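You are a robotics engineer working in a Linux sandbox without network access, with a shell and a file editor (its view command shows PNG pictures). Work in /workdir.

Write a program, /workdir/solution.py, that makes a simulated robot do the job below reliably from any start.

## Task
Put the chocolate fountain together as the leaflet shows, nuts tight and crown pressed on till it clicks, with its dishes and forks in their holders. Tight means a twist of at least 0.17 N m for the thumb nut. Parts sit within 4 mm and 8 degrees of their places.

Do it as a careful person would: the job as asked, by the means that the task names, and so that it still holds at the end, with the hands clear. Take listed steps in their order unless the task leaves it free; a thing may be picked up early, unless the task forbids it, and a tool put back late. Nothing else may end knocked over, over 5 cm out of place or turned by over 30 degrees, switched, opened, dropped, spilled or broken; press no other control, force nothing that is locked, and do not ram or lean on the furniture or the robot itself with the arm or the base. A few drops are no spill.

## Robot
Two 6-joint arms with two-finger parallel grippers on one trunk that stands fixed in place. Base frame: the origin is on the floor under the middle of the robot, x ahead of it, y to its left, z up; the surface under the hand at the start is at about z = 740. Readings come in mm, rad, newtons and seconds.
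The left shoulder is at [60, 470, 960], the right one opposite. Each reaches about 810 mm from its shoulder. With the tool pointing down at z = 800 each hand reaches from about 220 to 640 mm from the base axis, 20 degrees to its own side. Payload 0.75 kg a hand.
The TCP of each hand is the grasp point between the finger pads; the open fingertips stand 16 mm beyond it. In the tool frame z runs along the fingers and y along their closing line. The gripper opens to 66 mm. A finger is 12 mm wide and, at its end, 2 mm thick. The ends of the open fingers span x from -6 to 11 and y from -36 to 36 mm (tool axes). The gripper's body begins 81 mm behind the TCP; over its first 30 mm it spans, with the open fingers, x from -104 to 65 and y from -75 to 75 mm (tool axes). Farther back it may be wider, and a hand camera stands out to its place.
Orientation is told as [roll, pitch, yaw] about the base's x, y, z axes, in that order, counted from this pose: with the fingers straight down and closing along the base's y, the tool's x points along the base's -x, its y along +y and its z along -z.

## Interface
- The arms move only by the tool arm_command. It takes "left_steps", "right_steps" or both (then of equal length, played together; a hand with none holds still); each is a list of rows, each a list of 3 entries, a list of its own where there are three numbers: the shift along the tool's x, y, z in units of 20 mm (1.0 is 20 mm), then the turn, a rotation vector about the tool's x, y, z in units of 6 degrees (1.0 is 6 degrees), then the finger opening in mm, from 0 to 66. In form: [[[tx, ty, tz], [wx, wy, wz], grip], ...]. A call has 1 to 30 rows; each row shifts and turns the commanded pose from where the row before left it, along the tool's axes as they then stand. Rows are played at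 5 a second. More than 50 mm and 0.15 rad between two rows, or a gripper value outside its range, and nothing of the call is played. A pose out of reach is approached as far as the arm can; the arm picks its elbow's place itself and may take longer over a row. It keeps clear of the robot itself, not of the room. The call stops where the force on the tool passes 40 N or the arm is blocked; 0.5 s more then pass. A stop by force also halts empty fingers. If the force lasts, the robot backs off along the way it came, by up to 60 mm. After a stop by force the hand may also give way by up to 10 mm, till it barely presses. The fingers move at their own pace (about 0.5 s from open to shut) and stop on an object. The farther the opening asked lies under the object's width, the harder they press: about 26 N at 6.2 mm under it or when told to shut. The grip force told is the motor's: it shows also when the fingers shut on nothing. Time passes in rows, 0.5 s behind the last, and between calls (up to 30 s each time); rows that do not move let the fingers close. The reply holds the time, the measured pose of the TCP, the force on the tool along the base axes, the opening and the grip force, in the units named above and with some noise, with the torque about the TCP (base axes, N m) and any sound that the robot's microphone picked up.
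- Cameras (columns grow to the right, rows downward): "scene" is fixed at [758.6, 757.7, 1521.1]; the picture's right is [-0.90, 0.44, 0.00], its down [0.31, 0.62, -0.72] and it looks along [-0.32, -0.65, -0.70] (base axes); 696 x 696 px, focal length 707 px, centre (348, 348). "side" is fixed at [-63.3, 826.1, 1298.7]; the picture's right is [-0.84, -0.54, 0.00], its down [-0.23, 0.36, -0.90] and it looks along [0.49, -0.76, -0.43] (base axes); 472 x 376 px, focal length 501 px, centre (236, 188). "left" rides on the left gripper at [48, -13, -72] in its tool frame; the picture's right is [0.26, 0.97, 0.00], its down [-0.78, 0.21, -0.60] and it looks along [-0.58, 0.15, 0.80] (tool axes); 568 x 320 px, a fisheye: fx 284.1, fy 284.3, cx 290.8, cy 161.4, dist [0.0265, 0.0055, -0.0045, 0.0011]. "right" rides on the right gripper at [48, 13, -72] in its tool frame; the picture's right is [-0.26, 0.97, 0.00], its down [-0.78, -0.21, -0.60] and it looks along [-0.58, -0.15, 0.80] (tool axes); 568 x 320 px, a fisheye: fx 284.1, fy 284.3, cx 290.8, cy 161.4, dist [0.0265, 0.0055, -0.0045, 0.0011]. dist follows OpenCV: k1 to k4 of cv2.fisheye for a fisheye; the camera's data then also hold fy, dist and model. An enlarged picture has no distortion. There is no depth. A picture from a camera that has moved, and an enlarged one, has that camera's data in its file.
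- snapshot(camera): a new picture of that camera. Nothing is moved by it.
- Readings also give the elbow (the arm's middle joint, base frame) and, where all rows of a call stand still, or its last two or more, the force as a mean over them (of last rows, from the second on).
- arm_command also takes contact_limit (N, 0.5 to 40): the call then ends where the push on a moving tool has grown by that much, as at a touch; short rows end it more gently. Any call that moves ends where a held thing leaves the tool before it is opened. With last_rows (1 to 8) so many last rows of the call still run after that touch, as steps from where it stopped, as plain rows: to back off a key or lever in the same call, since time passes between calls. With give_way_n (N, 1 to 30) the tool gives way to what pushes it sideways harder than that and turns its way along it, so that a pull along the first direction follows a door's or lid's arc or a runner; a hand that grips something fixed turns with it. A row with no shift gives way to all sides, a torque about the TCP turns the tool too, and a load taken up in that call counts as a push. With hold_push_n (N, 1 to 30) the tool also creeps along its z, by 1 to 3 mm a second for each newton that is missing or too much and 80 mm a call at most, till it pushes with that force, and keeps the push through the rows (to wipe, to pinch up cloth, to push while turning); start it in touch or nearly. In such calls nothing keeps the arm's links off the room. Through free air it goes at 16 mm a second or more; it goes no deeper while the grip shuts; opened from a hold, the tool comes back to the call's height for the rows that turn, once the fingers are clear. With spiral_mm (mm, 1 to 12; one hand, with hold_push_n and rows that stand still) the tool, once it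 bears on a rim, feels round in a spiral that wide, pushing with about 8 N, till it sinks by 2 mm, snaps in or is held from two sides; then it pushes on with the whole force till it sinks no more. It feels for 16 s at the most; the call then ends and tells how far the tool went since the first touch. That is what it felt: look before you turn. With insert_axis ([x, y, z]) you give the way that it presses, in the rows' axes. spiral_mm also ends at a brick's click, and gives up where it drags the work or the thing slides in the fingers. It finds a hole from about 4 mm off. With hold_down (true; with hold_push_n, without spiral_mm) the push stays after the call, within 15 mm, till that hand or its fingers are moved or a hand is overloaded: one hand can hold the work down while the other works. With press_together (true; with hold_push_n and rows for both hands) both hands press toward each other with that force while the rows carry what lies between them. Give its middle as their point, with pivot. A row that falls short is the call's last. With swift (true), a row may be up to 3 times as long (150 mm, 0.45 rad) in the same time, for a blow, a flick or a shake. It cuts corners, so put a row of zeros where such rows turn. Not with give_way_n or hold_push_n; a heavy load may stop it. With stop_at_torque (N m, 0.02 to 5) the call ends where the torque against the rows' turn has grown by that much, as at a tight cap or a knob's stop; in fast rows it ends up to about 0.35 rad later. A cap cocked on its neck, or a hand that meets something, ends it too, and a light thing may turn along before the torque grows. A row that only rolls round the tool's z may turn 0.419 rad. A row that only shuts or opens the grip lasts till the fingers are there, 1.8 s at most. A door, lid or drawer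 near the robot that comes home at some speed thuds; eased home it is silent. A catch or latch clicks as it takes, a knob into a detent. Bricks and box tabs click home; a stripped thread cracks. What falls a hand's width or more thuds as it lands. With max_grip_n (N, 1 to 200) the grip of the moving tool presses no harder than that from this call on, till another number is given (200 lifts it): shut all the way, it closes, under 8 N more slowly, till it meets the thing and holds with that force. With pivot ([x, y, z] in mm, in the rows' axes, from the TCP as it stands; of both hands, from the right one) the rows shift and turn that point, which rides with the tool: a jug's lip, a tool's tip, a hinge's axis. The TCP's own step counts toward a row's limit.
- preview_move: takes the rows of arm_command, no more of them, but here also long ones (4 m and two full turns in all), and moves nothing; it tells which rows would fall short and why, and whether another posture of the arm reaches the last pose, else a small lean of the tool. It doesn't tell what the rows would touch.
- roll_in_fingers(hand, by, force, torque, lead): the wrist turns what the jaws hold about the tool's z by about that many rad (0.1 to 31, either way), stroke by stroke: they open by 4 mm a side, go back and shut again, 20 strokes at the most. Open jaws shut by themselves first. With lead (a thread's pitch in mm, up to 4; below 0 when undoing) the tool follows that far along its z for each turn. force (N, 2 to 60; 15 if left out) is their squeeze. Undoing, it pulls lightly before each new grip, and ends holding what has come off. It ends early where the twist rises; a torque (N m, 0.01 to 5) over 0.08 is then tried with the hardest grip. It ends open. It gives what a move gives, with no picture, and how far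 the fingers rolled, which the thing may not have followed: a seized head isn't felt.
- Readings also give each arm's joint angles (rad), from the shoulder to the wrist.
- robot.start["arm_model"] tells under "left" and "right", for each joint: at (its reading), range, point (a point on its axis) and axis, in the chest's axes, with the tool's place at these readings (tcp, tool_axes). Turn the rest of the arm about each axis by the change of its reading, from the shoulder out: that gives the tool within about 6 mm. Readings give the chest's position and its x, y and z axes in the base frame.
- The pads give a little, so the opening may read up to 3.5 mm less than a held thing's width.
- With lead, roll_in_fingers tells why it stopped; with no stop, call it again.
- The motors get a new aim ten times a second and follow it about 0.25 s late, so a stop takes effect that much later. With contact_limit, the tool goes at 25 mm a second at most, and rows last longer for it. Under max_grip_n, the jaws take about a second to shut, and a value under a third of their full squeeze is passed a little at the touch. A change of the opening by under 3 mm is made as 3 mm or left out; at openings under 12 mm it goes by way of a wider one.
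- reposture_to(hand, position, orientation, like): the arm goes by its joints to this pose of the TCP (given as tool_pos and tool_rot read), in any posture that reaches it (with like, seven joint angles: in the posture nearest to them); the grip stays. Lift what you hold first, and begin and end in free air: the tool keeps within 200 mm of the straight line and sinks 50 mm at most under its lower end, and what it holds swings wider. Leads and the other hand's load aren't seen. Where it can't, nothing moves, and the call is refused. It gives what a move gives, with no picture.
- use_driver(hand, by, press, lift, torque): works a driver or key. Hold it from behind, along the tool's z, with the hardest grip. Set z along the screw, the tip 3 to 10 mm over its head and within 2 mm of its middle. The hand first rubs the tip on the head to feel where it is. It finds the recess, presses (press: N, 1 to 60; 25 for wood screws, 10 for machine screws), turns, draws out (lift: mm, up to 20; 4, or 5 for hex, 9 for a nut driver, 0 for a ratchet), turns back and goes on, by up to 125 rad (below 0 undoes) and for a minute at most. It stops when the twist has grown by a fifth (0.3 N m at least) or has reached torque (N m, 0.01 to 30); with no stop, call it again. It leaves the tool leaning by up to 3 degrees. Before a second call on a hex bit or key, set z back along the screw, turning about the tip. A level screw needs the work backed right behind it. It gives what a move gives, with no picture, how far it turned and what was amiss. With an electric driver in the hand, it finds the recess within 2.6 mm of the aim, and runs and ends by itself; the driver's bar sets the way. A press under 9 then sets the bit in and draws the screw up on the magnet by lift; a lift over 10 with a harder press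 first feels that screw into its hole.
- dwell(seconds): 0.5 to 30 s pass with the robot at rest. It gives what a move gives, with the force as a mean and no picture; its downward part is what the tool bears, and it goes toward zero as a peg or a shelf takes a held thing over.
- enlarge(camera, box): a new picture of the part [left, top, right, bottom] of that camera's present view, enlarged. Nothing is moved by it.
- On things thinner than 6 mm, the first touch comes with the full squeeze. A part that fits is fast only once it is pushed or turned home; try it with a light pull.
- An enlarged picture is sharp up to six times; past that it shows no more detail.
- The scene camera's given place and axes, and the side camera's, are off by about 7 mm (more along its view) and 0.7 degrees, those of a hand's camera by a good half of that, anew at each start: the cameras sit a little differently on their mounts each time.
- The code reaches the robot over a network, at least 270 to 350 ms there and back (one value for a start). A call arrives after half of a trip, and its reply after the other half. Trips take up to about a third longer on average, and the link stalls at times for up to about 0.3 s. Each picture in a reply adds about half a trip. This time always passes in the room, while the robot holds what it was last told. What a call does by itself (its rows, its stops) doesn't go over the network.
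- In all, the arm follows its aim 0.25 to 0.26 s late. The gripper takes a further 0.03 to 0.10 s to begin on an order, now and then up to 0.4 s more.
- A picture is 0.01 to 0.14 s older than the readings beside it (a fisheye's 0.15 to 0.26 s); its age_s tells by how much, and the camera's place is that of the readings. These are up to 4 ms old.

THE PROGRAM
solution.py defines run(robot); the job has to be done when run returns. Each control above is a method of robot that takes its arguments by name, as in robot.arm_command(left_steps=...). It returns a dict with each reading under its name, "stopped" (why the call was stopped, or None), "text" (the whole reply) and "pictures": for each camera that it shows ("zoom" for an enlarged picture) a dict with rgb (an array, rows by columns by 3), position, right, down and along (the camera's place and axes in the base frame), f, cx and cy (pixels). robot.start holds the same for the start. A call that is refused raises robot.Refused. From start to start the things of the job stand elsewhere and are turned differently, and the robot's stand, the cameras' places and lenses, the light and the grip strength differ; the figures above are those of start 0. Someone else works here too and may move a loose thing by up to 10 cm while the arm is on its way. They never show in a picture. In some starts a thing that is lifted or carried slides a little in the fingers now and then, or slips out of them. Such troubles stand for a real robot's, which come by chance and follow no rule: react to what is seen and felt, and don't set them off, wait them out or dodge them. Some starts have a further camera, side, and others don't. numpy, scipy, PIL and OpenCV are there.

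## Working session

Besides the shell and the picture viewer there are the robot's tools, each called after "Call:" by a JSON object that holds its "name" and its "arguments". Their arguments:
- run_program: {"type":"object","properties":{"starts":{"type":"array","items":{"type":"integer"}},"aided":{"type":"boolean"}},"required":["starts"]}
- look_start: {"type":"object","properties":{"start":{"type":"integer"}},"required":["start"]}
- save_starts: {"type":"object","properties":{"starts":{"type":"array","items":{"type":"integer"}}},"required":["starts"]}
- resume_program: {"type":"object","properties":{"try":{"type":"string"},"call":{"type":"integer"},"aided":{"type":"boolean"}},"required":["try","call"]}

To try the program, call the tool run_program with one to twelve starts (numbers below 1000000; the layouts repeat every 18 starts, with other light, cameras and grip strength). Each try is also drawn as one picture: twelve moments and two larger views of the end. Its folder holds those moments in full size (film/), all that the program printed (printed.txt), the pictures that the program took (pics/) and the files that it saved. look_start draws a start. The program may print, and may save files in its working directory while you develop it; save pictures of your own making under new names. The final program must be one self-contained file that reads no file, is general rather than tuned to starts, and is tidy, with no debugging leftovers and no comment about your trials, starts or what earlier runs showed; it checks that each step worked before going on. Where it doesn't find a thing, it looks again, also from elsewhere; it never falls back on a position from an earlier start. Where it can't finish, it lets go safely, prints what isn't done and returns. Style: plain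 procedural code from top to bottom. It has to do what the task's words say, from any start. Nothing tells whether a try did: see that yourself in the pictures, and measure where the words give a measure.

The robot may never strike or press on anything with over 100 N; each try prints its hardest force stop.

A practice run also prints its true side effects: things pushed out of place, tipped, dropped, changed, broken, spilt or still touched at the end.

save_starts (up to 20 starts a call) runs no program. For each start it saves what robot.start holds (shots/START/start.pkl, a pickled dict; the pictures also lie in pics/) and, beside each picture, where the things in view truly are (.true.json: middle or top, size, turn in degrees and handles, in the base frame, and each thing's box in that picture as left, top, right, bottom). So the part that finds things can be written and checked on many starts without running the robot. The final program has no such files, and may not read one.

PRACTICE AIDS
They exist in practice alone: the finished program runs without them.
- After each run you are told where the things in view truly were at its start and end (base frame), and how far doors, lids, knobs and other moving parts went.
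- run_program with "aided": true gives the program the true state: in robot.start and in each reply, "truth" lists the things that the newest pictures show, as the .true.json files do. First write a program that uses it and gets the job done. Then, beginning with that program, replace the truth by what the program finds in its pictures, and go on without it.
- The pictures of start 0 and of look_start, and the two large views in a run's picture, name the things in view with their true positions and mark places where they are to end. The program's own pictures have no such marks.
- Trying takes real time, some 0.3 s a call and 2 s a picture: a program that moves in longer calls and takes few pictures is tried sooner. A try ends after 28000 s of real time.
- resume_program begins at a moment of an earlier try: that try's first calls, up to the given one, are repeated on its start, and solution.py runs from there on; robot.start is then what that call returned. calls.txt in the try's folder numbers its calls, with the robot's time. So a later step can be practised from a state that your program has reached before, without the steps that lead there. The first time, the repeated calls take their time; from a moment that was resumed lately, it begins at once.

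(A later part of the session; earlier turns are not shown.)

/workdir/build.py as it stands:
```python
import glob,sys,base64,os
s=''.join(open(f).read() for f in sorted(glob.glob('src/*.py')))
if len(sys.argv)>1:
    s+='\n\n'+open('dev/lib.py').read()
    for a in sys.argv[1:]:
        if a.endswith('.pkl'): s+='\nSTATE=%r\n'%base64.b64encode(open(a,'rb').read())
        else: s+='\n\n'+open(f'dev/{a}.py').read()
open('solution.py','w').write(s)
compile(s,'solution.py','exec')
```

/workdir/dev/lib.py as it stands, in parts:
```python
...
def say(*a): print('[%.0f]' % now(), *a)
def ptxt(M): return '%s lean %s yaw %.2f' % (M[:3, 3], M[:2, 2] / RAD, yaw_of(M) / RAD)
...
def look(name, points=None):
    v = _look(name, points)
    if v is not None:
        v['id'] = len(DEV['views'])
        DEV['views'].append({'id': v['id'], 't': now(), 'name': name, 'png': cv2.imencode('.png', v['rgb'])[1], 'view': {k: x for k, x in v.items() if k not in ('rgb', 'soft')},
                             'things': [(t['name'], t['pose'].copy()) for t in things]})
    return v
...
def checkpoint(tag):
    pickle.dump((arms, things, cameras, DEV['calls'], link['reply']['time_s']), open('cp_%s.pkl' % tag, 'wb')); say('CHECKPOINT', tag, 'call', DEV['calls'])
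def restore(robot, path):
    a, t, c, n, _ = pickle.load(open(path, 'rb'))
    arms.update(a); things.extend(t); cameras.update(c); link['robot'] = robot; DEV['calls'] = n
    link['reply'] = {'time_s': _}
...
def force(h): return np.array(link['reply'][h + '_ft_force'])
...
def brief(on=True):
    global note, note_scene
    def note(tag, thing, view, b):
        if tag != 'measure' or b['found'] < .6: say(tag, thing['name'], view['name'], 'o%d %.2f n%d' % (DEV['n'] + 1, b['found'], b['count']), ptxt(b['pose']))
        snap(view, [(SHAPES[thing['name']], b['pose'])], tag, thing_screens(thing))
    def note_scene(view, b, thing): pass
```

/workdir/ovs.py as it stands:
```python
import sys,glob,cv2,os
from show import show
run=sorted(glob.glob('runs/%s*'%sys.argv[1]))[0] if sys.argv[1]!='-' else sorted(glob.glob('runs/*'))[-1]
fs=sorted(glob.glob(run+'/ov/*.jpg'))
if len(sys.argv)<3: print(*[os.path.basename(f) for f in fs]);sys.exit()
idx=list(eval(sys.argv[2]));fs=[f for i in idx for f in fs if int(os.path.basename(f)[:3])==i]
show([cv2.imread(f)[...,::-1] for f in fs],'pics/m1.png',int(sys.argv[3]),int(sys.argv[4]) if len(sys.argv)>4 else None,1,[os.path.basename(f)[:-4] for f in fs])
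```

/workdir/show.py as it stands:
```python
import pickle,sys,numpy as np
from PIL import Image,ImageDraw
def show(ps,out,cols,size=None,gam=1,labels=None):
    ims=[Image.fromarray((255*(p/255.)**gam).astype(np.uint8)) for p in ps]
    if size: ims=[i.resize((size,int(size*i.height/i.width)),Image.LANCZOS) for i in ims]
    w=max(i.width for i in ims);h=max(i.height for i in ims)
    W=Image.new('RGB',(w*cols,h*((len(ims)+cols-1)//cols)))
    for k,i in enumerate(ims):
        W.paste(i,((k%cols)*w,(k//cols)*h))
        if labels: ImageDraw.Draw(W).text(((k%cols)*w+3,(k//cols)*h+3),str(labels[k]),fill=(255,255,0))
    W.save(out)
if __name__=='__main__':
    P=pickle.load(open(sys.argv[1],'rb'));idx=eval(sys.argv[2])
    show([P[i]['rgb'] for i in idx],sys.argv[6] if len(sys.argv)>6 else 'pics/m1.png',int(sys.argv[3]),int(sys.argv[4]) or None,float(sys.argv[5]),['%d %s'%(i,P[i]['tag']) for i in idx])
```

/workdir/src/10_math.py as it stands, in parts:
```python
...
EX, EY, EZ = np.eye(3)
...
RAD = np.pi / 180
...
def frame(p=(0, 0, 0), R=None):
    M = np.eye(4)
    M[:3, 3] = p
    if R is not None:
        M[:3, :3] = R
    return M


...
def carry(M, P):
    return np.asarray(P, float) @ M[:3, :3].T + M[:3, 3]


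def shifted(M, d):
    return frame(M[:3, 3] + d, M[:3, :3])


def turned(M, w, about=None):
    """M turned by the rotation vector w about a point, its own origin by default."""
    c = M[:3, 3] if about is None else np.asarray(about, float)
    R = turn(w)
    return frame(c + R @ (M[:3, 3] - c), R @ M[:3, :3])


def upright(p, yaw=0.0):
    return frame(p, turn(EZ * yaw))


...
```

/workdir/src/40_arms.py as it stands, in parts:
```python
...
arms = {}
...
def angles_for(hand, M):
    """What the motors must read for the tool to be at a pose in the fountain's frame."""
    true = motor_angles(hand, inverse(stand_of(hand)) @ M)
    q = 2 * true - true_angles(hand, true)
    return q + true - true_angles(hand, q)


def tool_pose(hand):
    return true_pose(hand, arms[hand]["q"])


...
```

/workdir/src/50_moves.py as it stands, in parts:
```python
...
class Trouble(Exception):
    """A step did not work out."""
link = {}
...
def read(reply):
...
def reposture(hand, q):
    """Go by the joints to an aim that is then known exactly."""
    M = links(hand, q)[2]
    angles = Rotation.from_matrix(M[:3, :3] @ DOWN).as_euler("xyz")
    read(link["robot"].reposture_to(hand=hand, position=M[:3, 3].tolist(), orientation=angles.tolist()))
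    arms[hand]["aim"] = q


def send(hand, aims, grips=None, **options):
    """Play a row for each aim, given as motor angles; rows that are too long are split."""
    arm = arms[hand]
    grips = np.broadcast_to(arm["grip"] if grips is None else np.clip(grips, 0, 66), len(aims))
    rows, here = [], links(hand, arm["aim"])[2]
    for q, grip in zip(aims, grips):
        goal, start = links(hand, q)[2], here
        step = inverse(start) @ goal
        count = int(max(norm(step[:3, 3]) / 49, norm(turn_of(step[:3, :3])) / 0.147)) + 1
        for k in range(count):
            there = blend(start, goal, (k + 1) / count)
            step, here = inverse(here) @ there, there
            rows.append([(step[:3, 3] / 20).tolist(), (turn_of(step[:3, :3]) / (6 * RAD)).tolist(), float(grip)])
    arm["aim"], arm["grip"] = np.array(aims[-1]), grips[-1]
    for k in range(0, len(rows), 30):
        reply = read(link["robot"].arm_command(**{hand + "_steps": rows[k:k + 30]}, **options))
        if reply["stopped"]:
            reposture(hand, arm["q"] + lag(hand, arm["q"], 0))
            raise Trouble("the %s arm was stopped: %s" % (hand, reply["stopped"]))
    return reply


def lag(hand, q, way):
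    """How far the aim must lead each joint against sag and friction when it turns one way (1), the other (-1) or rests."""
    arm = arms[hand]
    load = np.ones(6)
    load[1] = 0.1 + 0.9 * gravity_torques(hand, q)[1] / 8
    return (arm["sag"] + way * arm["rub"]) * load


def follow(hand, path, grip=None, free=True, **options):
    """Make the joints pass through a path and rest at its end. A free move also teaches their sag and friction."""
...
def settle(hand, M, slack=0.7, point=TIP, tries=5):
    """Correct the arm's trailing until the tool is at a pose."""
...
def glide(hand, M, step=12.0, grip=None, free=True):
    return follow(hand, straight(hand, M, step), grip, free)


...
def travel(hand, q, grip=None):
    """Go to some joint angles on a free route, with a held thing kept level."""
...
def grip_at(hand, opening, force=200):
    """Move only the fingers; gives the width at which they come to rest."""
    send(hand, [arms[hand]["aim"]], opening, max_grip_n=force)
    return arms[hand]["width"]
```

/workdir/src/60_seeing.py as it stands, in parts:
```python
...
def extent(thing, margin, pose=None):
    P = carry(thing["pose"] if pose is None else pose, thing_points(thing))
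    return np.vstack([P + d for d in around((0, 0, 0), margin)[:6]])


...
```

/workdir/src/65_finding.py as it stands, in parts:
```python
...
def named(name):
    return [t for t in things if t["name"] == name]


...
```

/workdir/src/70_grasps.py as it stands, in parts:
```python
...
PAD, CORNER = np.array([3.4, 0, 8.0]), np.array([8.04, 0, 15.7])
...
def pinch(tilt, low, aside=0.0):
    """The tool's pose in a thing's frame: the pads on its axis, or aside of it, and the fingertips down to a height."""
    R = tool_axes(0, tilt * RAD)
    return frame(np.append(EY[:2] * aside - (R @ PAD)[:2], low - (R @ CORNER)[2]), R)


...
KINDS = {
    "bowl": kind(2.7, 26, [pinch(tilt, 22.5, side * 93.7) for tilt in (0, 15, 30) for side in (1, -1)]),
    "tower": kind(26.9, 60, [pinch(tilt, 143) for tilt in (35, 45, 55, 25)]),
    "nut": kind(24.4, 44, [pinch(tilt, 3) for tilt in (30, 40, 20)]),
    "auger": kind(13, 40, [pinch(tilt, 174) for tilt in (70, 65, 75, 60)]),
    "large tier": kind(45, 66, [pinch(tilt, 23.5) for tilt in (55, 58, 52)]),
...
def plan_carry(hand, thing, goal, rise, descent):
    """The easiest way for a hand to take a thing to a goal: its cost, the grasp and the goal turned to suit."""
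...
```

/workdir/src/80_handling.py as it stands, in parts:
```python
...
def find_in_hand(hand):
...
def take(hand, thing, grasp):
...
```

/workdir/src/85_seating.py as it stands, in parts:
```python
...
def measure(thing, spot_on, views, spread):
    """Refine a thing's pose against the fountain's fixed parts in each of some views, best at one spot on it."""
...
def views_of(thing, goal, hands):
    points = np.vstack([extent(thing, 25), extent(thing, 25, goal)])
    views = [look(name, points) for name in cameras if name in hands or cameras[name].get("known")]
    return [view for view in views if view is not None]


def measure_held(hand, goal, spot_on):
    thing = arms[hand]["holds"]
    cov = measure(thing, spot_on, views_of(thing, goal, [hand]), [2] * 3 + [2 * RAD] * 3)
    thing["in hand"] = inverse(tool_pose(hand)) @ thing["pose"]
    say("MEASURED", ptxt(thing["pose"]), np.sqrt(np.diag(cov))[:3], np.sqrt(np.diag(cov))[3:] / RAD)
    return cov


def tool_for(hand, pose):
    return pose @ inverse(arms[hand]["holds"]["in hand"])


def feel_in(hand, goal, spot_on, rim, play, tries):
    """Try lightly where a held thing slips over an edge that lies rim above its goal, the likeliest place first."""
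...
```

Call:
{"name": "resume_program", "arguments": {"try": "runs/014_start0", "call": 56}}

```text
start 0: the program ran to its end; ended at 215 s after 55 calls; force stops 0; side effects: none; picture: runs/015_start0/film.png
truly, at the start (base frame, mm): fountain bowl middle [549.0, 384.0, 770.0], turned 89.0 degrees; fountain tower middle [319.0, 385.0, 837.0], turned -104.0 degrees; fountain auger middle [660.0, -30.0, 845.0], turned -90.0 degrees; large fountain tier middle [581.0, -239.0, 769.0], turned -93.0 degrees; medium fountain tier middle [602.0, -394.0, 769.0], turned -155.0 degrees; small fountain tier middle [425.0, -227.0, 769.0], turned 113.0 degrees; sprinkle dish middle [350.0, -40.0, 770.0], turned -90.0 degrees; sprinkle dish middle [306.0, -235.0, 770.0], turned 94.0 degrees; dipping fork middle [658.0, 208.0, 831.0], turned -90.0 degrees; dipping fork middle [660.0, 150.0, 831.0], turned -90.0 degrees; dipping fork middle [658.0, 88.0, 831.0], turned -90.0 degrees; dipping fork middle [659.0, 28.0, 831.0], turned -90.0 degrees; thumb nut middle [292.0, 195.0, 753.0], turned 79.0 degrees; thumb nut middle [308.0, 245.0, 759.0], turned -57.0 degrees; fountain crown middle [369.0, 241.0, 775.0], turned -37.0 degrees; fountain base middle [515.0, 30.0, 798.0], turned -90.0 degrees
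truly, at the end (base frame, mm): fountain bowl middle [516.0, 29.0, 840.0], turned 90.0 degrees; fountain tower middle [516.0, 29.0, 910.0], turned -90.0 degrees; fountain auger middle [660.0, -30.0, 845.0], turned -90.0 degrees; large fountain tier middle [581.0, -239.0, 769.0], turned -93.0 degrees; medium fountain tier middle [602.0, -394.0, 769.0], turned -155.0 degrees; small fountain tier middle [425.0, -227.0, 769.0], turned 113.0 degrees; sprinkle dish middle [350.0, -40.0, 770.0], turned -90.0 degrees; sprinkle dish middle [306.0, -235.0, 770.0], turned 94.0 degrees; dipping fork middle [659.0, 208.0, 831.0], turned -90.0 degrees; dipping fork middle [660.0, 150.0, 831.0], turned -90.0 degrees; dipping fork middle [659.0, 88.0, 831.0], turned -90.0 degrees; dipping fork middle [659.0, 28.0, 831.0], turned -90.0 degrees; thumb nut middle [292.0, 195.0, 753.0], turned 79.0 degrees; thumb nut middle [308.0, 245.0, 759.0], turned -57.0 degrees; fountain crown middle [369.0, 241.0, 775.0], turned -37.0 degrees; fountain base middle [515.0, 30.0, 798.0], turned -90.0 degrees
[134] MEASURED [-0.77 -0.15 96.76] lean [0.21 0.07] yaw -0.10 [0.17 0.29 0.24] [0.09 0.11 0.27]
[134] MEASURED [-0.77 -0.14 96.93] lean [0.2  0.07] yaw -0.09 [0.17 0.29 0.24] [0.09 0.11 0.27]
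[145] peck aim [0. 0.] hover [-1.78 -0.56 23.63] got [ 0.59  0.36 16.81] 81] lean [-0.17 -0.03] yaw -0.09 [ 2.5 -1.8 -3.2]
[147] MEASURED [ 0.77 -0.58 70.95] lean [-0.31  0.29] yaw -0.34 [0.14 0.23 0.21] [0.08 0.1  0.32]
[154] bowl [ 0.7  -0.27 70.43] lean [-0.11  0.05] yaw -0.22
[154] CHECKPOINT bowl3 call 76
[164] close tower left o13 0.62 n271 [-196.51  354.39   -0.52] lean [0.19 0.32] yaw -14.00
[167] close tower left o14 0.68 n279 [-196.63  354.73   -0.31] lean [0.24 0.16] yaw -14.03
[175] miss [ 1.46  0.52 -0.14]
[176] width 25.7
[179] held tower left o15 0.69 n265 [-198.72  355.95   47.26] lean [1.02 0.29] yaw -13.78
[188] held tower left o16 0.70 n261 [ -2.38   2.04 112.28] lean [ 0.95 -0.42] yaw -0.39
[188] CHECKPOINT tower0 call 90
[191] measure tower left o18 0.52 n195 [ 0.75  2.47 97.76] lean [ 0.47 -0.77] yaw 0.22
[191] MEASURED [ 0.18  0.79 98.42] lean [ 0.08 -0.03] yaw 0.50 [0.17 0.32 0.23] [0.15 0.11 0.21]
[194] MEASURED [-0.3  -0.65 97.24] lean [0.17 0.39] yaw -0.02 [0.16 0.29 0.22] [0.13 0.11 0.21]
[203] peck aim [0. 0.] hover [-0.26 -1.12 20.34] got [-0.62  0.56 15.52] 52] lean [ 0.07 -0.11] yaw -0.13 [-1.6  0.4 -1.4]
[206] MEASURED [-0.04 -0.4  72.88] lean [-0.03 -0.04] yaw -0.00 [0.15 0.29 0.23] [0.14 0.11 0.21]
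[213] tower [ 0.93 -0.31 73.16] lean [ 0.04 -0.03] yaw 0.04
[213] CHECKPOINT tower1 call 111
```

```bash
cd /workdir && sed -i 's/"nut": kind(24.4, 44, \[pinch(tilt, 3) for tilt in (30, 40, 20)\])/"nut": kind(24.4, 36, [pinch(34, 6.5)])/' src/70_grasps.py && cat > dev/d4.py <<'EOF'
def tq(h): return np.array(link['reply'][h+'_wrist_torque'])
def main(robot):
    restore(robot,'/workdir/runs/015_start0/cp_tower1.pkl');brief()
    h='left';t=max(named('nut'),key=lambda t:t['pose'][1,3]);sp=np.array([0,0,0.])
    cost,grasp,goal=plan_carry(h,t,frame((0,56,82)),40,30);say(cost,ptxt(goal@grasp))
    say('width',take(h,t,grasp))
    glide(h,shifted(tool_pose(h),EZ*50),8,free=False)
    find_in_hand(h)
    goal=shifted(goal,-4*EZ)
    travel(h,angles_for(h,tool_for(h,shifted(goal,EZ*45))))
    find_in_hand(h)
    for height in (22,18):
        settle(h, tool_for(h, shifted(goal, EZ * height)), 1.5, carry(t["in hand"], sp), 2)
        measure_held(h, goal, sp)
    checkpoint('nut0')
    feel_in(h,goal,sp,14,.4,4)
    measure_held(h, goal, sp)
    checkpoint('nut1')
EOF
python3 build.py d4
```

```text
(no output)
```

Call:
{"name": "resume_program", "arguments": {"try": "runs/015_start0", "call": 111}}

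```text
start 0: the program ran to its end; ended at 260 s after 27 calls; force stops 0; side effects: cf nut is still touched; picture: runs/016_start0/film.png
truly, at the start (base frame, mm): fountain bowl middle [549.0, 384.0, 770.0], turned 89.0 degrees; fountain tower middle [319.0, 385.0, 837.0], turned -104.0 degrees; fountain auger middle [660.0, -30.0, 845.0], turned -90.0 degrees; large fountain tier middle [581.0, -239.0, 769.0], turned -93.0 degrees; medium fountain tier middle [602.0, -394.0, 769.0], turned -155.0 degrees; small fountain tier middle [425.0, -227.0, 769.0], turned 113.0 degrees; sprinkle dish middle [350.0, -40.0, 770.0], turned -90.0 degrees; sprinkle dish middle [306.0, -235.0, 770.0], turned 94.0 degrees; dipping fork middle [658.0, 208.0, 831.0], turned -90.0 degrees; dipping fork middle [660.0, 150.0, 831.0], turned -90.0 degrees; dipping fork middle [658.0, 88.0, 831.0], turned -90.0 degrees; dipping fork middle [659.0, 28.0, 831.0], turned -90.0 degrees; thumb nut middle [292.0, 195.0, 753.0], turned 79.0 degrees; thumb nut middle [308.0, 245.0, 759.0], turned -57.0 degrees; fountain crown middle [369.0, 241.0, 775.0], turned -37.0 degrees; fountain base middle [515.0, 30.0, 798.0], turned -90.0 degrees
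truly, at the end (base frame, mm): fountain bowl middle [516.0, 29.0, 840.0], turned 90.0 degrees; fountain tower middle [516.0, 29.0, 910.0], turned -90.0 degrees; fountain auger middle [660.0, -30.0, 845.0], turned -90.0 degrees; large fountain tier middle [581.0, -239.0, 769.0], turned -93.0 degrees; medium fountain tier middle [602.0, -394.0, 769.0], turned -155.0 degrees; small fountain tier middle [425.0, -227.0, 769.0], turned 113.0 degrees; sprinkle dish middle [350.0, -40.0, 770.0], turned -90.0 degrees; sprinkle dish middle [306.0, -235.0, 770.0], turned 94.0 degrees; dipping fork middle [659.0, 208.0, 831.0], turned -90.0 degrees; dipping fork middle [660.0, 150.0, 831.0], turned -90.0 degrees; dipping fork middle [659.0, 88.0, 831.0], turned -90.0 degrees; dipping fork middle [659.0, 28.0, 831.0], turned -90.0 degrees; thumb nut middle [292.0, 195.0, 753.0], turned 79.0 degrees; thumb nut middle [515.0, 86.0, 844.0], turned 165.0 degrees; fountain crown middle [369.0, 241.0, 775.0], turned -37.0 degrees; fountain base middle [515.0, 30.0, 798.0], turned -90.0 degrees
[213] 4.704139777239078 [ -0.    57.65 106.01] lean [  0.   -32.04] yaw 90.00
[221] close nut left o1 0.87 n197 [-206.57  214.29    0.22] lean [ 0.1  -0.09] yaw 33.00
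[224] close nut left o2 0.88 n224 [-206.7  214.7   -0.2] lean [ 0.17 -0.15] yaw 33.00
[228] miss [ 0.16 -0.81  0.51]
[230] width 23.3
[232] held nut left o3 0.93 n197 [-205.71  212.24   51.78] lean [-0.38  0.37] yaw 32.76
[244] held nut left o4 0.84 n192 [ -1.46  55.24 120.77] lean [ 0.25 -0.22] yaw -104.94
[246] MEASURED [  0.36  57.8  101.06] lean [ 0.41 -0.26] yaw -105.11 [0.11 0.2  0.14] [0.4  0.49 1.31]
[251] MEASURED [ 1.02 55.84 97.33] lean [-0.3   0.03] yaw -105.20 [0.11 0.2  0.15] [0.42 0.51 1.31]
[251] CHECKPOINT nut0 call 132
[259] peck aim [0. 0.] hover [ 0.24  0.3  17.21] got [-0.09  0.45  6.64] 64] lean [0.09 0.02] yaw -104.88 [-3.9  2.1 -4.1]
[259] MEASURED [ 0.13 56.39 85.09] lean [-0.09 -0.14] yaw -104.87 [0.13 0.22 0.19] [0.45 0.55 1.31]
[259] CHECKPOINT nut1 call 138
```

```bash
cd /workdir && cat >> dev/lib.py <<'EOF'
def tq(h): return np.array(link['reply'][h+'_wrist_torque'])
def heading_of(M): return np.arctan2(-M[0,1],M[1,1])
def tru(name):
    return [{k:v for k,v in x.items() if k not in('box','name','size')} for x in link['reply'].get('truth',[]) if name in x['name']]
EOF
cat > dev/d4.py <<'EOF'
def main(robot):
    restore(robot,'/workdir/runs/016_start0/cp_nut1.pkl');brief()
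    h='left';t=arms[h]['holds'];sp=np.array([0,0,0.]);stud=np.array([0,56.,0])
    glide(h,shifted(tool_pose(h),-EZ*6),3,free=False);say(ptxt(t['pose']),force(h))
    def peek():
        v=look(h,extent(t,25));r=robot.snapshot(camera='scene');print('   ',[x for x in r.get('truth',[]) if 'nut' in x['name'] and x['centre'][0]>400])
    peek()
    def arc(to,dz,grip=None):
        M=tool_pose(h);a=to*RAD-heading_of(M);n=int(abs(a)/(7*RAD))+1
        M=shifted(M,(stud-carry(M,PAD))*[1,1,0])
        follow(h,[angles_for(h,shifted(turned(M,EZ*a*k/n,stud),EZ*dz*k/n)) for k in range(1,n+1)],grip,free=False)
        M=tool_pose(h);say('arc',to,'head %.1f'%(heading_of(M)/RAD),carry(M,PAD),'w',arms[h]['width'],force(h),tq(h))
    arc(-110,0)
    for k in range(8):
        arms[h]['holds']=None;grip_at(h,31)
        arc(-25,0)
        M=upright((0,56,t['pose'][2,3]),-25*RAD)@KINDS['nut']['grasps'][0];settle(h,M,1.2,tries=2)
        grip_at(h,0);arc(-110,-.5)
        measure(t,sp,views_of(t,t['pose'],[]),[1,1,2,.02,.02,.02]);say('nut',ptxt(t['pose']));peek()
    checkpoint('nut2')
EOF
python3 build.py d4
```

```text
(no output)
```

Call:
{"name": "resume_program", "arguments": {"try": "runs/016_start0", "call": 138, "aided": true}}

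```text
start 0: the program ran to its end; ended at 392 s after 81 calls; force stops 0; side effects: cf nut is still touched; picture: runs/017_start0/film.png
truly, at the start (base frame, mm): fountain bowl middle [549.0, 384.0, 770.0], turned 89.0 degrees; fountain tower middle [319.0, 385.0, 837.0], turned -104.0 degrees; fountain auger middle [660.0, -30.0, 845.0], turned -90.0 degrees; large fountain tier middle [581.0, -239.0, 769.0], turned -93.0 degrees; medium fountain tier middle [602.0, -394.0, 769.0], turned -155.0 degrees; small fountain tier middle [425.0, -227.0, 769.0], turned 113.0 degrees; sprinkle dish middle [350.0, -40.0, 770.0], turned -90.0 degrees; sprinkle dish middle [306.0, -235.0, 770.0], turned 94.0 degrees; dipping fork middle [658.0, 208.0, 831.0], turned -90.0 degrees; dipping fork middle [660.0, 150.0, 831.0], turned -90.0 degrees; dipping fork middle [658.0, 88.0, 831.0], turned -90.0 degrees; dipping fork middle [659.0, 28.0, 831.0], turned -90.0 degrees; thumb nut middle [292.0, 195.0, 753.0], turned 79.0 degrees; thumb nut middle [308.0, 245.0, 759.0], turned -57.0 degrees; fountain crown middle [369.0, 241.0, 775.0], turned -37.0 degrees; fountain base middle [515.0, 30.0, 798.0], turned -90.0 degrees
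truly, at the end (base frame, mm): fountain bowl middle [516.0, 30.0, 840.0], turned 91.0 degrees; fountain tower middle [516.0, 30.0, 910.0], turned -89.0 degrees; fountain auger middle [660.0, -30.0, 845.0], turned -90.0 degrees; large fountain tier middle [581.0, -239.0, 769.0], turned -93.0 degrees; medium fountain tier middle [602.0, -394.0, 769.0], turned -155.0 degrees; small fountain tier middle [425.0, -227.0, 769.0], turned 113.0 degrees; sprinkle dish middle [350.0, -40.0, 770.0], turned -90.0 degrees; sprinkle dish middle [306.0, -235.0, 770.0], turned 94.0 degrees; dipping fork middle [659.0, 207.0, 831.0], turned -91.0 degrees; dipping fork middle [660.0, 150.0, 831.0], turned -90.0 degrees; dipping fork middle [659.0, 87.0, 831.0], turned -91.0 degrees; dipping fork middle [659.0, 27.0, 831.0], turned -91.0 degrees; thumb nut middle [291.0, 195.0, 753.0], turned 79.0 degrees; thumb nut middle [515.0, 86.0, 841.0], turned 179.0 degrees; fountain crown middle [369.0, 241.0, 775.0], turned -37.0 degrees; fountain base middle [515.0, 30.0, 798.0], turned -90.0 degrees
, 'centre': [515.0, 86.0, 842.0], 'size': [25.0, 25.0, 14.0], 'yaw': -113.0, 'tilt': 0, 'foot_top_z': [835.0, 849.0]}]
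[320] arc -25 head -24.8 [ 0.1  56.63 96.82] w 30.8 [ 1.6 -0.9  0.1] [0.08 0.1  0.05]
[328] arc -110 head -110.3 [-0.76 54.87 97.95] w 24.0 [-7.9  3.4 -0.1] [-0.18 -0.26  0.06]
[328] measure nut scene o7 0.52 n73 [-0.08 56.1  82.58] lean [ 0.68 -1.09] yaw -124.86
[328] nut [-0.05 56.09 82.65] lean [ 0.55 -0.81] yaw -124.86
    [{'name': 'thumb nut', 'centre': [515.0, 86.0, 842.0], 'size': [25.0, 25.0, 14.0], 'yaw': 161.0, 'tilt': 0, 'foot_top_z': [835.0, 849.0]}]
[337] arc -25 head -24.9 [ 0.13 57.7  96.53] w 30.8 [-1.3  0.3 -0.8] [-0.1  -0.09 -0.08]
[345] arc -110 head -110.0 [-0.45 55.67 96.06] w 23.8 [-9.2  3.5 -5.9] [-0.17  0.01  0.08]
[345] measure nut scene o9 0.49 n65 [-0.08 56.15 82.43] lean [ 0.88 -1.38] yaw -124.86
[345] nut [-0.05 56.09 82.65] lean [ 0.55 -0.81] yaw -124.86
    [{'name': 'thumb nut', 'centre': [515.0, 86.0, 842.0], 'size': [25.0, 25.0, 14.0], 'yaw': 77.0, 'tilt': 0, 'foot_top_z': [835.0, 849.0]}]
[353] arc -25 head -25.2 [-1.19 56.7  96.03] w 30.8 [-0.1  0.7  0.1] [-0.08 -0.08  0.  ]
[360] arc -110 head -110.1 [-0.71 55.86 98.15] w 23.5 [-5.9  1.2 -4. ] [-0.05 -0.08  0.08]
[360] measure nut scene o11 0.52 n73 [ 0.61 55.81 82.8 ] lean [ 0.08 -0.3 ] yaw -124.86
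[360] nut [ 0.56 55.84 82.77] lean [ 0.26 -0.5 ] yaw -124.86
    [{'name': 'thumb nut', 'centre': [515.0, 86.0, 841.0], 'size': [25.0, 25.0, 14.0], 'yaw': -8.0, 'tilt': 0, 'foot_top_z': [834.0, 848.0]}]
[368] arc -25 head -25.1 [-0.37 55.97 98.78] w 31.5 [-2.4  1.8 -0.9] [-0.08 -0.12 -0.03]
[374] arc -110 head -110.2 [-0.32 55.79 98.25] w 23.3 [-5.7  2.2 -2.5] [-0.09 -0.11  0.04]
[374] measure nut scene o13 0.53 n75 [ 0.87 55.81 82.48] lean [ 0.18 -0.37] yaw -124.86
[374] nut [ 0.86 55.81 82.47] lean [ 0.22 -0.41] yaw -124.86
    [{'name': 'thumb nut', 'centre': [515.0, 86.0, 841.0], 'size': [25.0, 25.0, 14.0], 'yaw': -94.0, 'tilt': 0, 'foot_top_z': [834.0, 848.0]}]
[382] arc -25 head -25.2 [-0.89 54.99 97.76] w 31.5 [ 1.5 -1.7 -0.5] [0.08 0.02 0.02]
[390] arc -110 head -110.2 [-0.21 56.29 97.84] w 23.5 [ 2.5 -0.9 -2.1] [ 0.   -0.04 -0.06]
[390] measure nut scene o15 0.49 n72 [ 0.83 55.91 82.19] lean [ 0.28 -0.65] yaw -124.86
[390] nut [ 0.86 55.81 82.47] lean [ 0.22 -0.41] yaw -124.86
    [{'name': 'thumb nut', 'centre': [515.0, 86.0, 841.0], 'size': [25.0, 25.0, 14.0], 'yaw': 179.0, 'tilt': 0, 'foot_top_z': [834.0, 848.0]}]
[390] CHECKPOINT nut2 call 219
```

```bash
cd /workdir; grep -v "measure nut\|\] nut" runs/017_start0/printed.txt | sed "s/'name': 'thumb nut', //; s/'size': \[25.0, 25.0, 14.0\], //" | head -16 | cut -c1-150; python3 ovs.py 017 "[1,2,7,15]" 4 400
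```

```text
[262] [ 0.86 55.8  84.81] lean [-0.14  0.14] yaw -104.72 [-3.1  3.7  6.1]
    [{'centre': [515.0, 86.0, 843.0], 'yaw': 165.0, 'tilt': 0, 'foot_top_z': [836.0, 850.0]}]
[266] arc -110 head -110.0 [-0.4  56.56 99.38] w 23.3 [ 0.5  0.6 -0.4] [ 0.05  0.16 -0.05]
[271] arc -25 head -24.9 [-0.79 55.27 97.64] w 31.5 [ 1.  -0.4 -0.9] [-0.04 -0.05 -0.03]
[280] arc -110 head -110.3 [ -0.63  55.05 101.97] w 23.3 [-7.4  2.9 -2.3] [-0.2  -0.21  0.07]
    [{'centre': [515.0, 86.0, 843.0], 'yaw': 59.0, 'tilt': 0, 'foot_top_z': [836.0, 850.0]}]
[288] arc -25 head -25.1 [-1.09 55.41 99.86] w 31.5 [-0.4  0.6 -0.9] [-0.11 -0.09  0.  ]
[296] arc -110 head -110.0 [-0.43 56.33 97.03] w 23.8 [-4.6  0.9 -5.2] [-0.1   0.02  0.01]
    [{'centre': [515.0, 86.0, 842.0], 'yaw': -27.0, 'tilt': 0, 'foot_top_z': [835.0, 849.0]}]
[304] arc -25 head -24.9 [ 0.4  56.33 95.22] w 30.8 [ 0.6 -0.3 -0.3] [-0.03 -0.07 -0.04]
[312] arc -110 head -110.0 [-0.91 54.91 99.47] w 24.0 [-8.2  2.  -4.8] [-0.2  -0.18  0.08]
    [{'centre': [515.0, 86.0, 842.0], 'yaw': -113.0, 'tilt': 0, 'foot_top_z': [835.0, 849.0]}]
[320] arc -25 head -24.8 [ 0.1  56.63 96.82] w 30.8 [ 1.6 -0.9  0.1] [0.08 0.1  0.05]
[328] arc -110 head -110.3 [-0.76 54.87 97.95] w 24.0 [-7.9  3.4 -0.1] [-0.18 -0.26  0.06]
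    [{'centre': [515.0, 86.0, 842.0], 'yaw': 161.0, 'tilt': 0, 'foot_top_z': [835.0, 849.0]}]
[337] arc -25 head -24.9 [ 0.13 57.7  96.53] w 30.8 [-1.3  0.3 -0.8] [-0.1  -0.09 -0.08]
```

View /workdir/pics/m1.png

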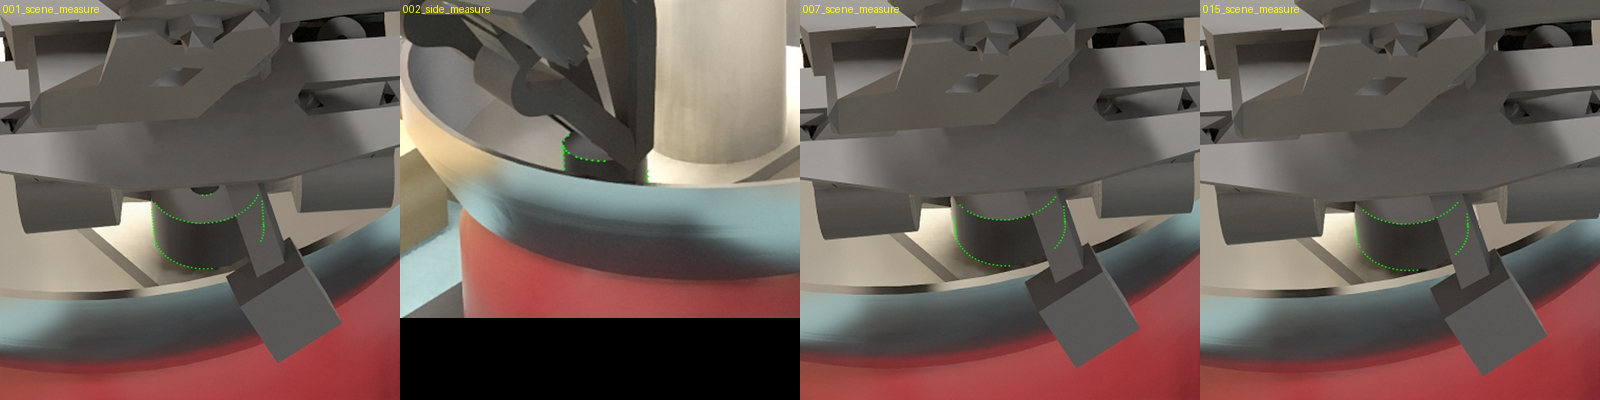

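```bash
cd /workdir
cat > dev/d4.py <<'EOF'
def main(robot):
    restore(robot,'/workdir/runs/017_start0/cp_nut2.pkl');brief()
    h='left';t=max(named('nut'),key=lambda t:t['pose'][2,3]);sp=np.array([0,0,0.])
    z=82.
    def at(hd): return angles_for(h,upright((0,56,z),hd*RAD)@KINDS['nut']['grasps'][0])
    last=None
    for k in range(24):
        z=max(78,z-.25)
        back=[at(a) for a in np.linspace(-112,-22,12)]
        path=[back[0]]+back+[back[-1]]*3+back[::-1][1:]
        w=21.5 if k<20 else 0
        follow(h,path,[34]*13+[w]*16,free=False)
        M=tool_pose(h);r=link['reply'];tr=[(x['centre'][2],x['yaw']) for x in r.get('truth',[]) if 'nut' in x['name'] and x['centre'][0]>400]
        say(k,'%.1f'%(heading_of(M)/RAD),carry(M,PAD),arms[h]['width'],r['left_grip_force'],force(h),tq(h),tr,list(r.get('pictures',{})))
        if k==13: checkpoint('nut3')
EOF
python3 build.py d4
```

```text
(no output)
```

Call:
{"name": "resume_program", "arguments": {"try": "runs/017_start0", "call": 219, "aided": true}}

```text
start 0: the program crashed; ended at 536 s after 36 calls; force stops 0; side effects: cf nut is still touched; picture: runs/018_start0/film.png
truly, at the start (base frame, mm): fountain bowl middle [549.0, 384.0, 770.0], turned 89.0 degrees; fountain tower middle [319.0, 385.0, 837.0], turned -104.0 degrees; fountain auger middle [660.0, -30.0, 845.0], turned -90.0 degrees; large fountain tier middle [581.0, -239.0, 769.0], turned -93.0 degrees; medium fountain tier middle [602.0, -394.0, 769.0], turned -155.0 degrees; small fountain tier middle [425.0, -227.0, 769.0], turned 113.0 degrees; sprinkle dish middle [350.0, -40.0, 770.0], turned -90.0 degrees; sprinkle dish middle [306.0, -235.0, 770.0], turned 94.0 degrees; dipping fork middle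 [658.0, 208.0, 831.0], turned -90.0 degrees; dipping fork middle [660.0, 150.0, 831.0], turned -90.0 degrees; dipping fork middle [658.0, 88.0, 831.0], turned -90.0 degrees; dipping fork middle [659.0, 28.0, 831.0], turned -90.0 degrees; thumb nut middle [292.0, 195.0, 753.0], turned 79.0 degrees; thumb nut middle [308.0, 245.0, 759.0], turned -57.0 degrees; fountain crown middle [369.0, 241.0, 775.0], turned -37.0 degrees; fountain base middle [515.0, 30.0, 798.0], turned -90.0 degrees
truly, at the end (base frame, mm): fountain bowl middle [516.0, 31.0, 840.0], turned 91.0 degrees; fountain tower middle [516.0, 31.0, 910.0], turned -89.0 degrees; fountain auger middle [660.0, -30.0, 845.0], turned -90.0 degrees; large fountain tier middle [581.0, -239.0, 769.0], turned -93.0 degrees; medium fountain tier middle [602.0, -394.0, 769.0], turned -155.0 degrees; small fountain tier middle [425.0, -227.0, 769.0], turned 113.0 degrees; sprinkle dish middle [350.0, -40.0, 770.0], turned -90.0 degrees; sprinkle dish middle [306.0, -235.0, 770.0], turned 94.0 degrees; dipping fork middle [659.0, 207.0, 831.0], turned -92.0 degrees; dipping fork middle [660.0, 150.0, 831.0], turned -90.0 degrees; dipping fork middle [659.0, 87.0, 831.0], turned -92.0 degrees; dipping fork middle [659.0, 27.0, 831.0], turned -92.0 degrees; thumb nut middle [292.0, 195.0, 753.0], turned 79.0 degrees; thumb nut middle [516.0, 86.0, 837.0], turned 168.0 degrees; fountain crown middle [369.0, 241.0, 775.0], turned -37.0 degrees; fountain base middle [516.0, 30.0, 798.0], turned -90.0 degrees
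 23.8 9.9 [-4.1  1.3 -3. ] [-0.06 -0.16  0.11] [(840.0, -5.0)] []
[416] 2 -112.2 [ 0.25 57.15 96.37] 23.8 9.4 [-1.1 -0.1 -0.4] [0.04 0.1  0.  ] [(840.0, -96.0)] []
[424] 3 -112.3 [-0.11 56.03 95.58] 23.8 9.7 [ 4.3 -3.4 -1.1] [ 0.04  0.02 -0.04] [(840.0, 174.0)] []
[432] 4 -112.2 [-0.16 55.41 96.29] 23.8 9.8 [ 3.7 -1.7  3.9] [ 0.14  0.14 -0.07] [(840.0, 84.0)] []
[440] 5 -112.3 [-0.2  55.71 96.5 ] 23.8 9.6 [-0.7  0.  -0.8] [-0.09  0.05 -0.08] [(839.0, -5.0)] []
[448] 6 -112.5 [-0.33 55.3  95.39] 23.8 9.4 [-4.9  0.6 -1.6] [-0.14 -0.09  0.  ] [(839.0, -96.0)] []
[456] 7 -112.2 [-0.15 55.83 95.48] 23.8 10.3 [-3.6 -0.3 -4.5] [ 0.04  0.15 -0.07] [(839.0, 175.0)] []
[464] 8 -112.2 [-0.36 55.31 96.39] 23.8 9.7 [ 0.4 -0.9  2.1] [ 0.05  0.22 -0.1 ] [(839.0, 85.0)] []
[472] 9 -112.5 [-0.13 55.21 95.89] 23.8 10.0 [-10.7   3.2  -4.4] [-0.15 -0.09  0.07] [(838.0, -7.0)] []
[480] 10 -112.5 [-0.37 54.16 96.7 ] 23.8 9.0 [-10.3   2.2  -4. ] [-0.19 -0.09  0.12] [(838.0, -96.0)] []
[488] 11 -112.4 [-0.17 54.97 96.29] 23.8 9.6 [ 2.  -1.4  1.7] [ 0.04  0.12 -0.03] [(838.0, 174.0)] []
[496] 12 -112.6 [-0.38 54.56 96.29] 24.2 10.2 [ 1.7 -3.1  2.9] [ 0.14  0.24 -0.08] [(838.0, 89.0)] []
[504] 13 -112.3 [-0.64 53.97 96.11] 24.0 11.4 [-1.  -2.   0.2] [ 0.02  0.15 -0.03] [(837.0, 1.0)] []
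[504] CHECKPOINT nut3 call 247
[512] 14 -112.5 [-0.67 53.45 97.72] 23.8 9.9 [-5.3 -0.5 -1.1] [0.04 0.18 0.  ] [(837.0, -66.0)] []
[520] 15 -112.5 [-0.77 53.45 96.81] 23.8 7.8 [-0.2 -2.4  1.9] [ 0.12  0.17 -0.13] [(837.0, -129.0)] []
[528] 16 -112.5 [-0.68 52.92 97.32] 23.8 8.2 [ 1.8 -4.2  1.3] [0.01 0.14 0.07] [(837.0, 179.0)] []
Traceback (most recent call last):
  File "solution.py", line 1545, in run
    try: main(Counting(robot))
         ~~~~^^^^^^^^^^^^^^^^^
  File "solution.py", line 1582, in main
    follow(h,path,[34]*13+[w]*16,free=False)
    ~~~~~~^^^^^^^^^^^^^^^^^^^^^^^^^^^^^^^^^^
  File "solution.py", line 840, in follow
    reply = send(hand, aims + [aims[-1], path[-1] + lag(hand, path[-1], 0)], grip, **options)
  File "solution.py", line 823, in send
    raise Trouble("the %s arm was stopped: %s" % (hand, reply["stopped"]))
<run_path>.Trouble: the left arm was stopped: stopped in row 25 (left hand): the held thing left the tool; the commanded pose is now the measured one
```

```bash
cd /workdir && python3 - <<'EOF'
s=open('/workdir/src/50_moves.py').read()
s=s.replace('''        if reply["stopped"]:
            reposture(hand, arm["q"] + lag(hand, arm["q"], 0))
            raise Trouble("the %s arm was stopped: %s" % (hand, reply["stopped"]))
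    return reply''','''        if reply["stopped"]:
            arm["aim"], arm["grip"] = arm["q"], rows[min(k + stopped_row(reply), len(rows)) - 1][2]
            if not may_stop:
                raise Trouble("the %s arm was %s" % (hand, reply["stopped"]))
            break
    return reply''')
s=s.replace("def send(hand, aims, grips=None, **options):",'''def stopped_row(reply):
    number = re.search(r"row (\\d+)", reply["stopped"])
    return int(number.group(1)) if number else 30


def send(hand, aims, grips=None, may_stop=False, **options):''')
s=s.replace('''    reply = send(hand, aims + [aims[-1], path[-1] + lag(hand, path[-1], 0)], grip, **options)''','''    grips = grip if np.ndim(grip) == 0 else list(grip) + [grip[-1]] * 2
    reply = send(hand, aims + [aims[-1], path[-1] + lag(hand, path[-1], 0)], grips, **options)''')
open('/workdir/src/50_moves.py','w').write(s)
s=open('/workdir/src/10_math.py').read()
open('/workdir/src/10_math.py','w').write('import re\n\n'+s)
EOF
cat > dev/d4.py <<'EOF'
def main(robot):
    restore(robot,'/workdir/runs/018_start0/cp_nut3.pkl');brief()
    h='left';t=max(named('nut'),key=lambda t:t['pose'][2,3]);sp=np.array([0,0,0.])
    def at(hd): return upright((0,56,78),hd*RAD)@pinch(34,4.5)
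    def pr(k):
        M=tool_pose(h);r=link['reply'];tr=[(x['centre'][2],x['yaw']) for x in r.get('truth',[]) if 'nut' in x['name'] and x['centre'][0]>400]
        say(k,'%.1f'%(heading_of(M)/RAD),carry(M,CORNER),arms[h]['width'],r['left_grip_force'],'tz %.2f'%(tq(h)@M[:3,2]),tq(h),(arms[h]['aim']-arms[h]['q'])[3:]*1000,tr,(r['stopped'] or '')[:130])
    for k in range(10):
        grip_at(h,32)
        a=heading_of(tool_pose(h))/RAD
        follow(h,[angles_for(h,at(x)) for x in np.linspace(a,-70,7)],free=False);settle(h,at(-70),1.2,tries=2)
        grip_at(h,0);pr('  grip')
        follow(h,[angles_for(h,at(x)) for x in np.linspace(-70,-110,15)],free=False,may_stop=True,**({'stop_at_torque':.25} if k<6 else {}));pr(k)
EOF
python3 build.py d4
```

```text
(no output)
```

Call:
{"name": "resume_program", "arguments": {"try": "runs/018_start0", "call": 247, "aided": true}}

```text
start 0: the program ran to its end; ended at 616 s after 47 calls; force stops 0; side effects: cf nut is still touched; picture: runs/019_start0/film.png
truly, at the start (base frame, mm): fountain bowl middle [549.0, 384.0, 770.0], turned 89.0 degrees; fountain tower middle [319.0, 385.0, 837.0], turned -104.0 degrees; fountain auger middle [660.0, -30.0, 845.0], turned -90.0 degrees; large fountain tier middle [581.0, -239.0, 769.0], turned -93.0 degrees; medium fountain tier middle [602.0, -394.0, 769.0], turned -155.0 degrees; small fountain tier middle [425.0, -227.0, 769.0], turned 113.0 degrees; sprinkle dish middle [350.0, -40.0, 770.0], turned -90.0 degrees; sprinkle dish middle [306.0, -235.0, 770.0], turned 94.0 degrees; dipping fork middle [658.0, 208.0, 831.0], turned -90.0 degrees; dipping fork middle [660.0, 150.0, 831.0], turned -90.0 degrees; dipping fork middle [658.0,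 88.0, 831.0], turned -90.0 degrees; dipping fork middle [659.0, 28.0, 831.0], turned -90.0 degrees; thumb nut middle [292.0, 195.0, 753.0], turned 79.0 degrees; thumb nut middle [308.0, 245.0, 759.0], turned -57.0 degrees; fountain crown middle [369.0, 241.0, 775.0], turned -37.0 degrees; fountain base middle [515.0, 30.0, 798.0], turned -90.0 degrees
truly, at the end (base frame, mm): fountain bowl middle [516.0, 31.0, 840.0], turned 91.0 degrees; fountain tower middle [516.0, 31.0, 910.0], turned -89.0 degrees; fountain auger middle [660.0, -30.0, 845.0], turned -90.0 degrees; large fountain tier middle [581.0, -239.0, 769.0], turned -93.0 degrees; medium fountain tier middle [602.0, -394.0, 769.0], turned -155.0 degrees; small fountain tier middle [425.0, -227.0, 769.0], turned 113.0 degrees; sprinkle dish middle [350.0, -40.0, 770.0], turned -90.0 degrees; sprinkle dish middle [306.0, -235.0, 770.0], turned 94.0 degrees; dipping fork middle [659.0, 205.0, 831.0], turned -94.0 degrees; dipping fork middle [660.0, 150.0, 831.0], turned -90.0 degrees; dipping fork middle [659.0, 86.0, 831.0], turned -94.0 degrees; dipping fork middle [659.0, 25.0, 831.0], turned -94.0 degrees; thumb nut middle [291.0, 195.0, 753.0], turned 79.0 degrees; thumb nut middle [516.0, 87.0, 837.0], turned 144.0 degrees; fountain crown middle [369.0, 241.0, 775.0], turned -37.0 degrees; fountain base middle [516.0, 31.0, 798.0], turned -90.0 degrees
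[512]   grip -70.4 [ 0.26 55.82 83.89] 24.0 25.6 tz 0.06 [ 0.19  0.02 -0.04] [  7.52  -6.5  -12.48] [(838.0, 18.0)] 
[518] 0 -109.7 [ 0.36 55.73 83.75] 24.0 26.0 tz -0.08 [-0.08  0.08  0.07] [  4.93 -11.81   2.71] [(837.0, -21.0)] 
[526]   grip -69.9 [ 0.95 54.76 84.  ] 23.8 25.7 tz -0.02 [-0.07  0.14 -0.08] [11.52 -7.82 -7.89] [(837.0, -18.0)] 
[531] 1 -110.1 [ 0.04 55.05 83.66] 23.5 25.8 tz -0.02 [ 0.02  0.16 -0.08] [  2.87 -11.86  -4.86] [(837.0, -59.0)] 
[537]   grip -70.1 [ 0.65 55.29 82.09] 23.5 26.1 tz 0.12 [ 0.12 -0.21  0.02] [ 14.13  -2.09 -19.66] [(837.0, -58.0)] 
[541] 2 -109.8 [ 0.19 55.38 81.86] 23.5 26.1 tz 0.02 [-0.21 -0.1   0.09] [ 1.94 -2.   -4.24] [(837.0, -98.0)] 
[548]   grip -70.3 [ 0.59 55.01 81.7 ] 24.0 26.0 tz 0.03 [-0.04 -0.19  0.07] [ 10.99   0.02 -19.64] [(837.0, -98.0)] 
[552] 3 -110.0 [ 0.01 55.31 81.54] 24.0 26.2 tz 0.06 [-0.08  0.1  -0.11] [ 1.72 -9.25 -5.5 ] [(837.0, -137.0)] 
[558]   grip -70.0 [ 0.51 55.55 82.39] 23.8 25.6 tz 0.07 [ 0.02 -0.26  0.09] [  5.32  -4.4  -11.5 ] [(837.0, -137.0)] 
[562] 4 -109.9 [ 0.6  55.63 82.14] 23.8 25.8 tz -0.01 [-0.21 -0.11  0.13] [  0.24 -12.5   -2.06] [(837.0, -177.0)] 
[568]   grip -70.0 [ 0.52 55.29 82.09] 23.3 26.1 tz 0.08 [-0.04 -0.18  0.01] [ 14.97  -0.01 -19.16] [(837.0, -176.0)] 
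[572] 5 -108.7 [ 0.32 54.8  81.86] 23.5 25.5 tz -0.25 [-0.18 -0.06  0.38] [ 6.91 -7.55 18.06] [(837.0, 149.0)] 
[582]   grip -70.0 [ 0.2  56.27 82.28] 23.5 26.1 tz 0.03 [-0.12 -0.18  0.05] [  5.74  -3.95 -12.37] [(837.0, 149.0)] 
[586] 6 -108.9 [-0.45 53.83 81.76] 23.3 26.2 tz -0.24 [ 0.06 -0.03  0.29] [ 6.3  -5.56 16.52] [(837.0, 147.0)] 
[592]   grip -70.1 [ 0.68 55.22 82.29] 23.8 26.5 tz 0.04 [ 0.03 -0.13  0.04] [ 10.83  -4.53 -15.21] [(837.0, 147.0)] 
[596] 7 -109.1 [-0.11 54.07 81.76] 23.3 26.2 tz -0.22 [-0.09 -0.08  0.34] [ 2.72 -7.68 15.76] [(837.0, 146.0)] 
[602]   grip -70.2 [ 0.64 55.14 81.69] 23.8 25.8 tz 0.02 [-0.04 -0.15  0.06] [ 10.02  -0.92 -17.91] [(837.0, 146.0)] 
[606] 8 -109.4 [-0.64 53.33 81.26] 23.3 25.9 tz -0.21 [0.09 0.3  0.04] [  4.66 -10.19  11.89] [(837.0, 146.0)] 
[612]   grip -69.9 [ 0.8  55.15 81.7 ] 23.8 25.7 tz 0.09 [-0.14  0.05 -0.17] [ 5.11 -1.07 -7.29] [(837.0, 146.0)] 
[616] 9 -109.4 [-0.45 53.61 81.16] 23.3 26.0 tz -0.06 [ 0.01 -0.19  0.19] [  6.83 -10.     9.77] [(837.0, 144.0)]
```

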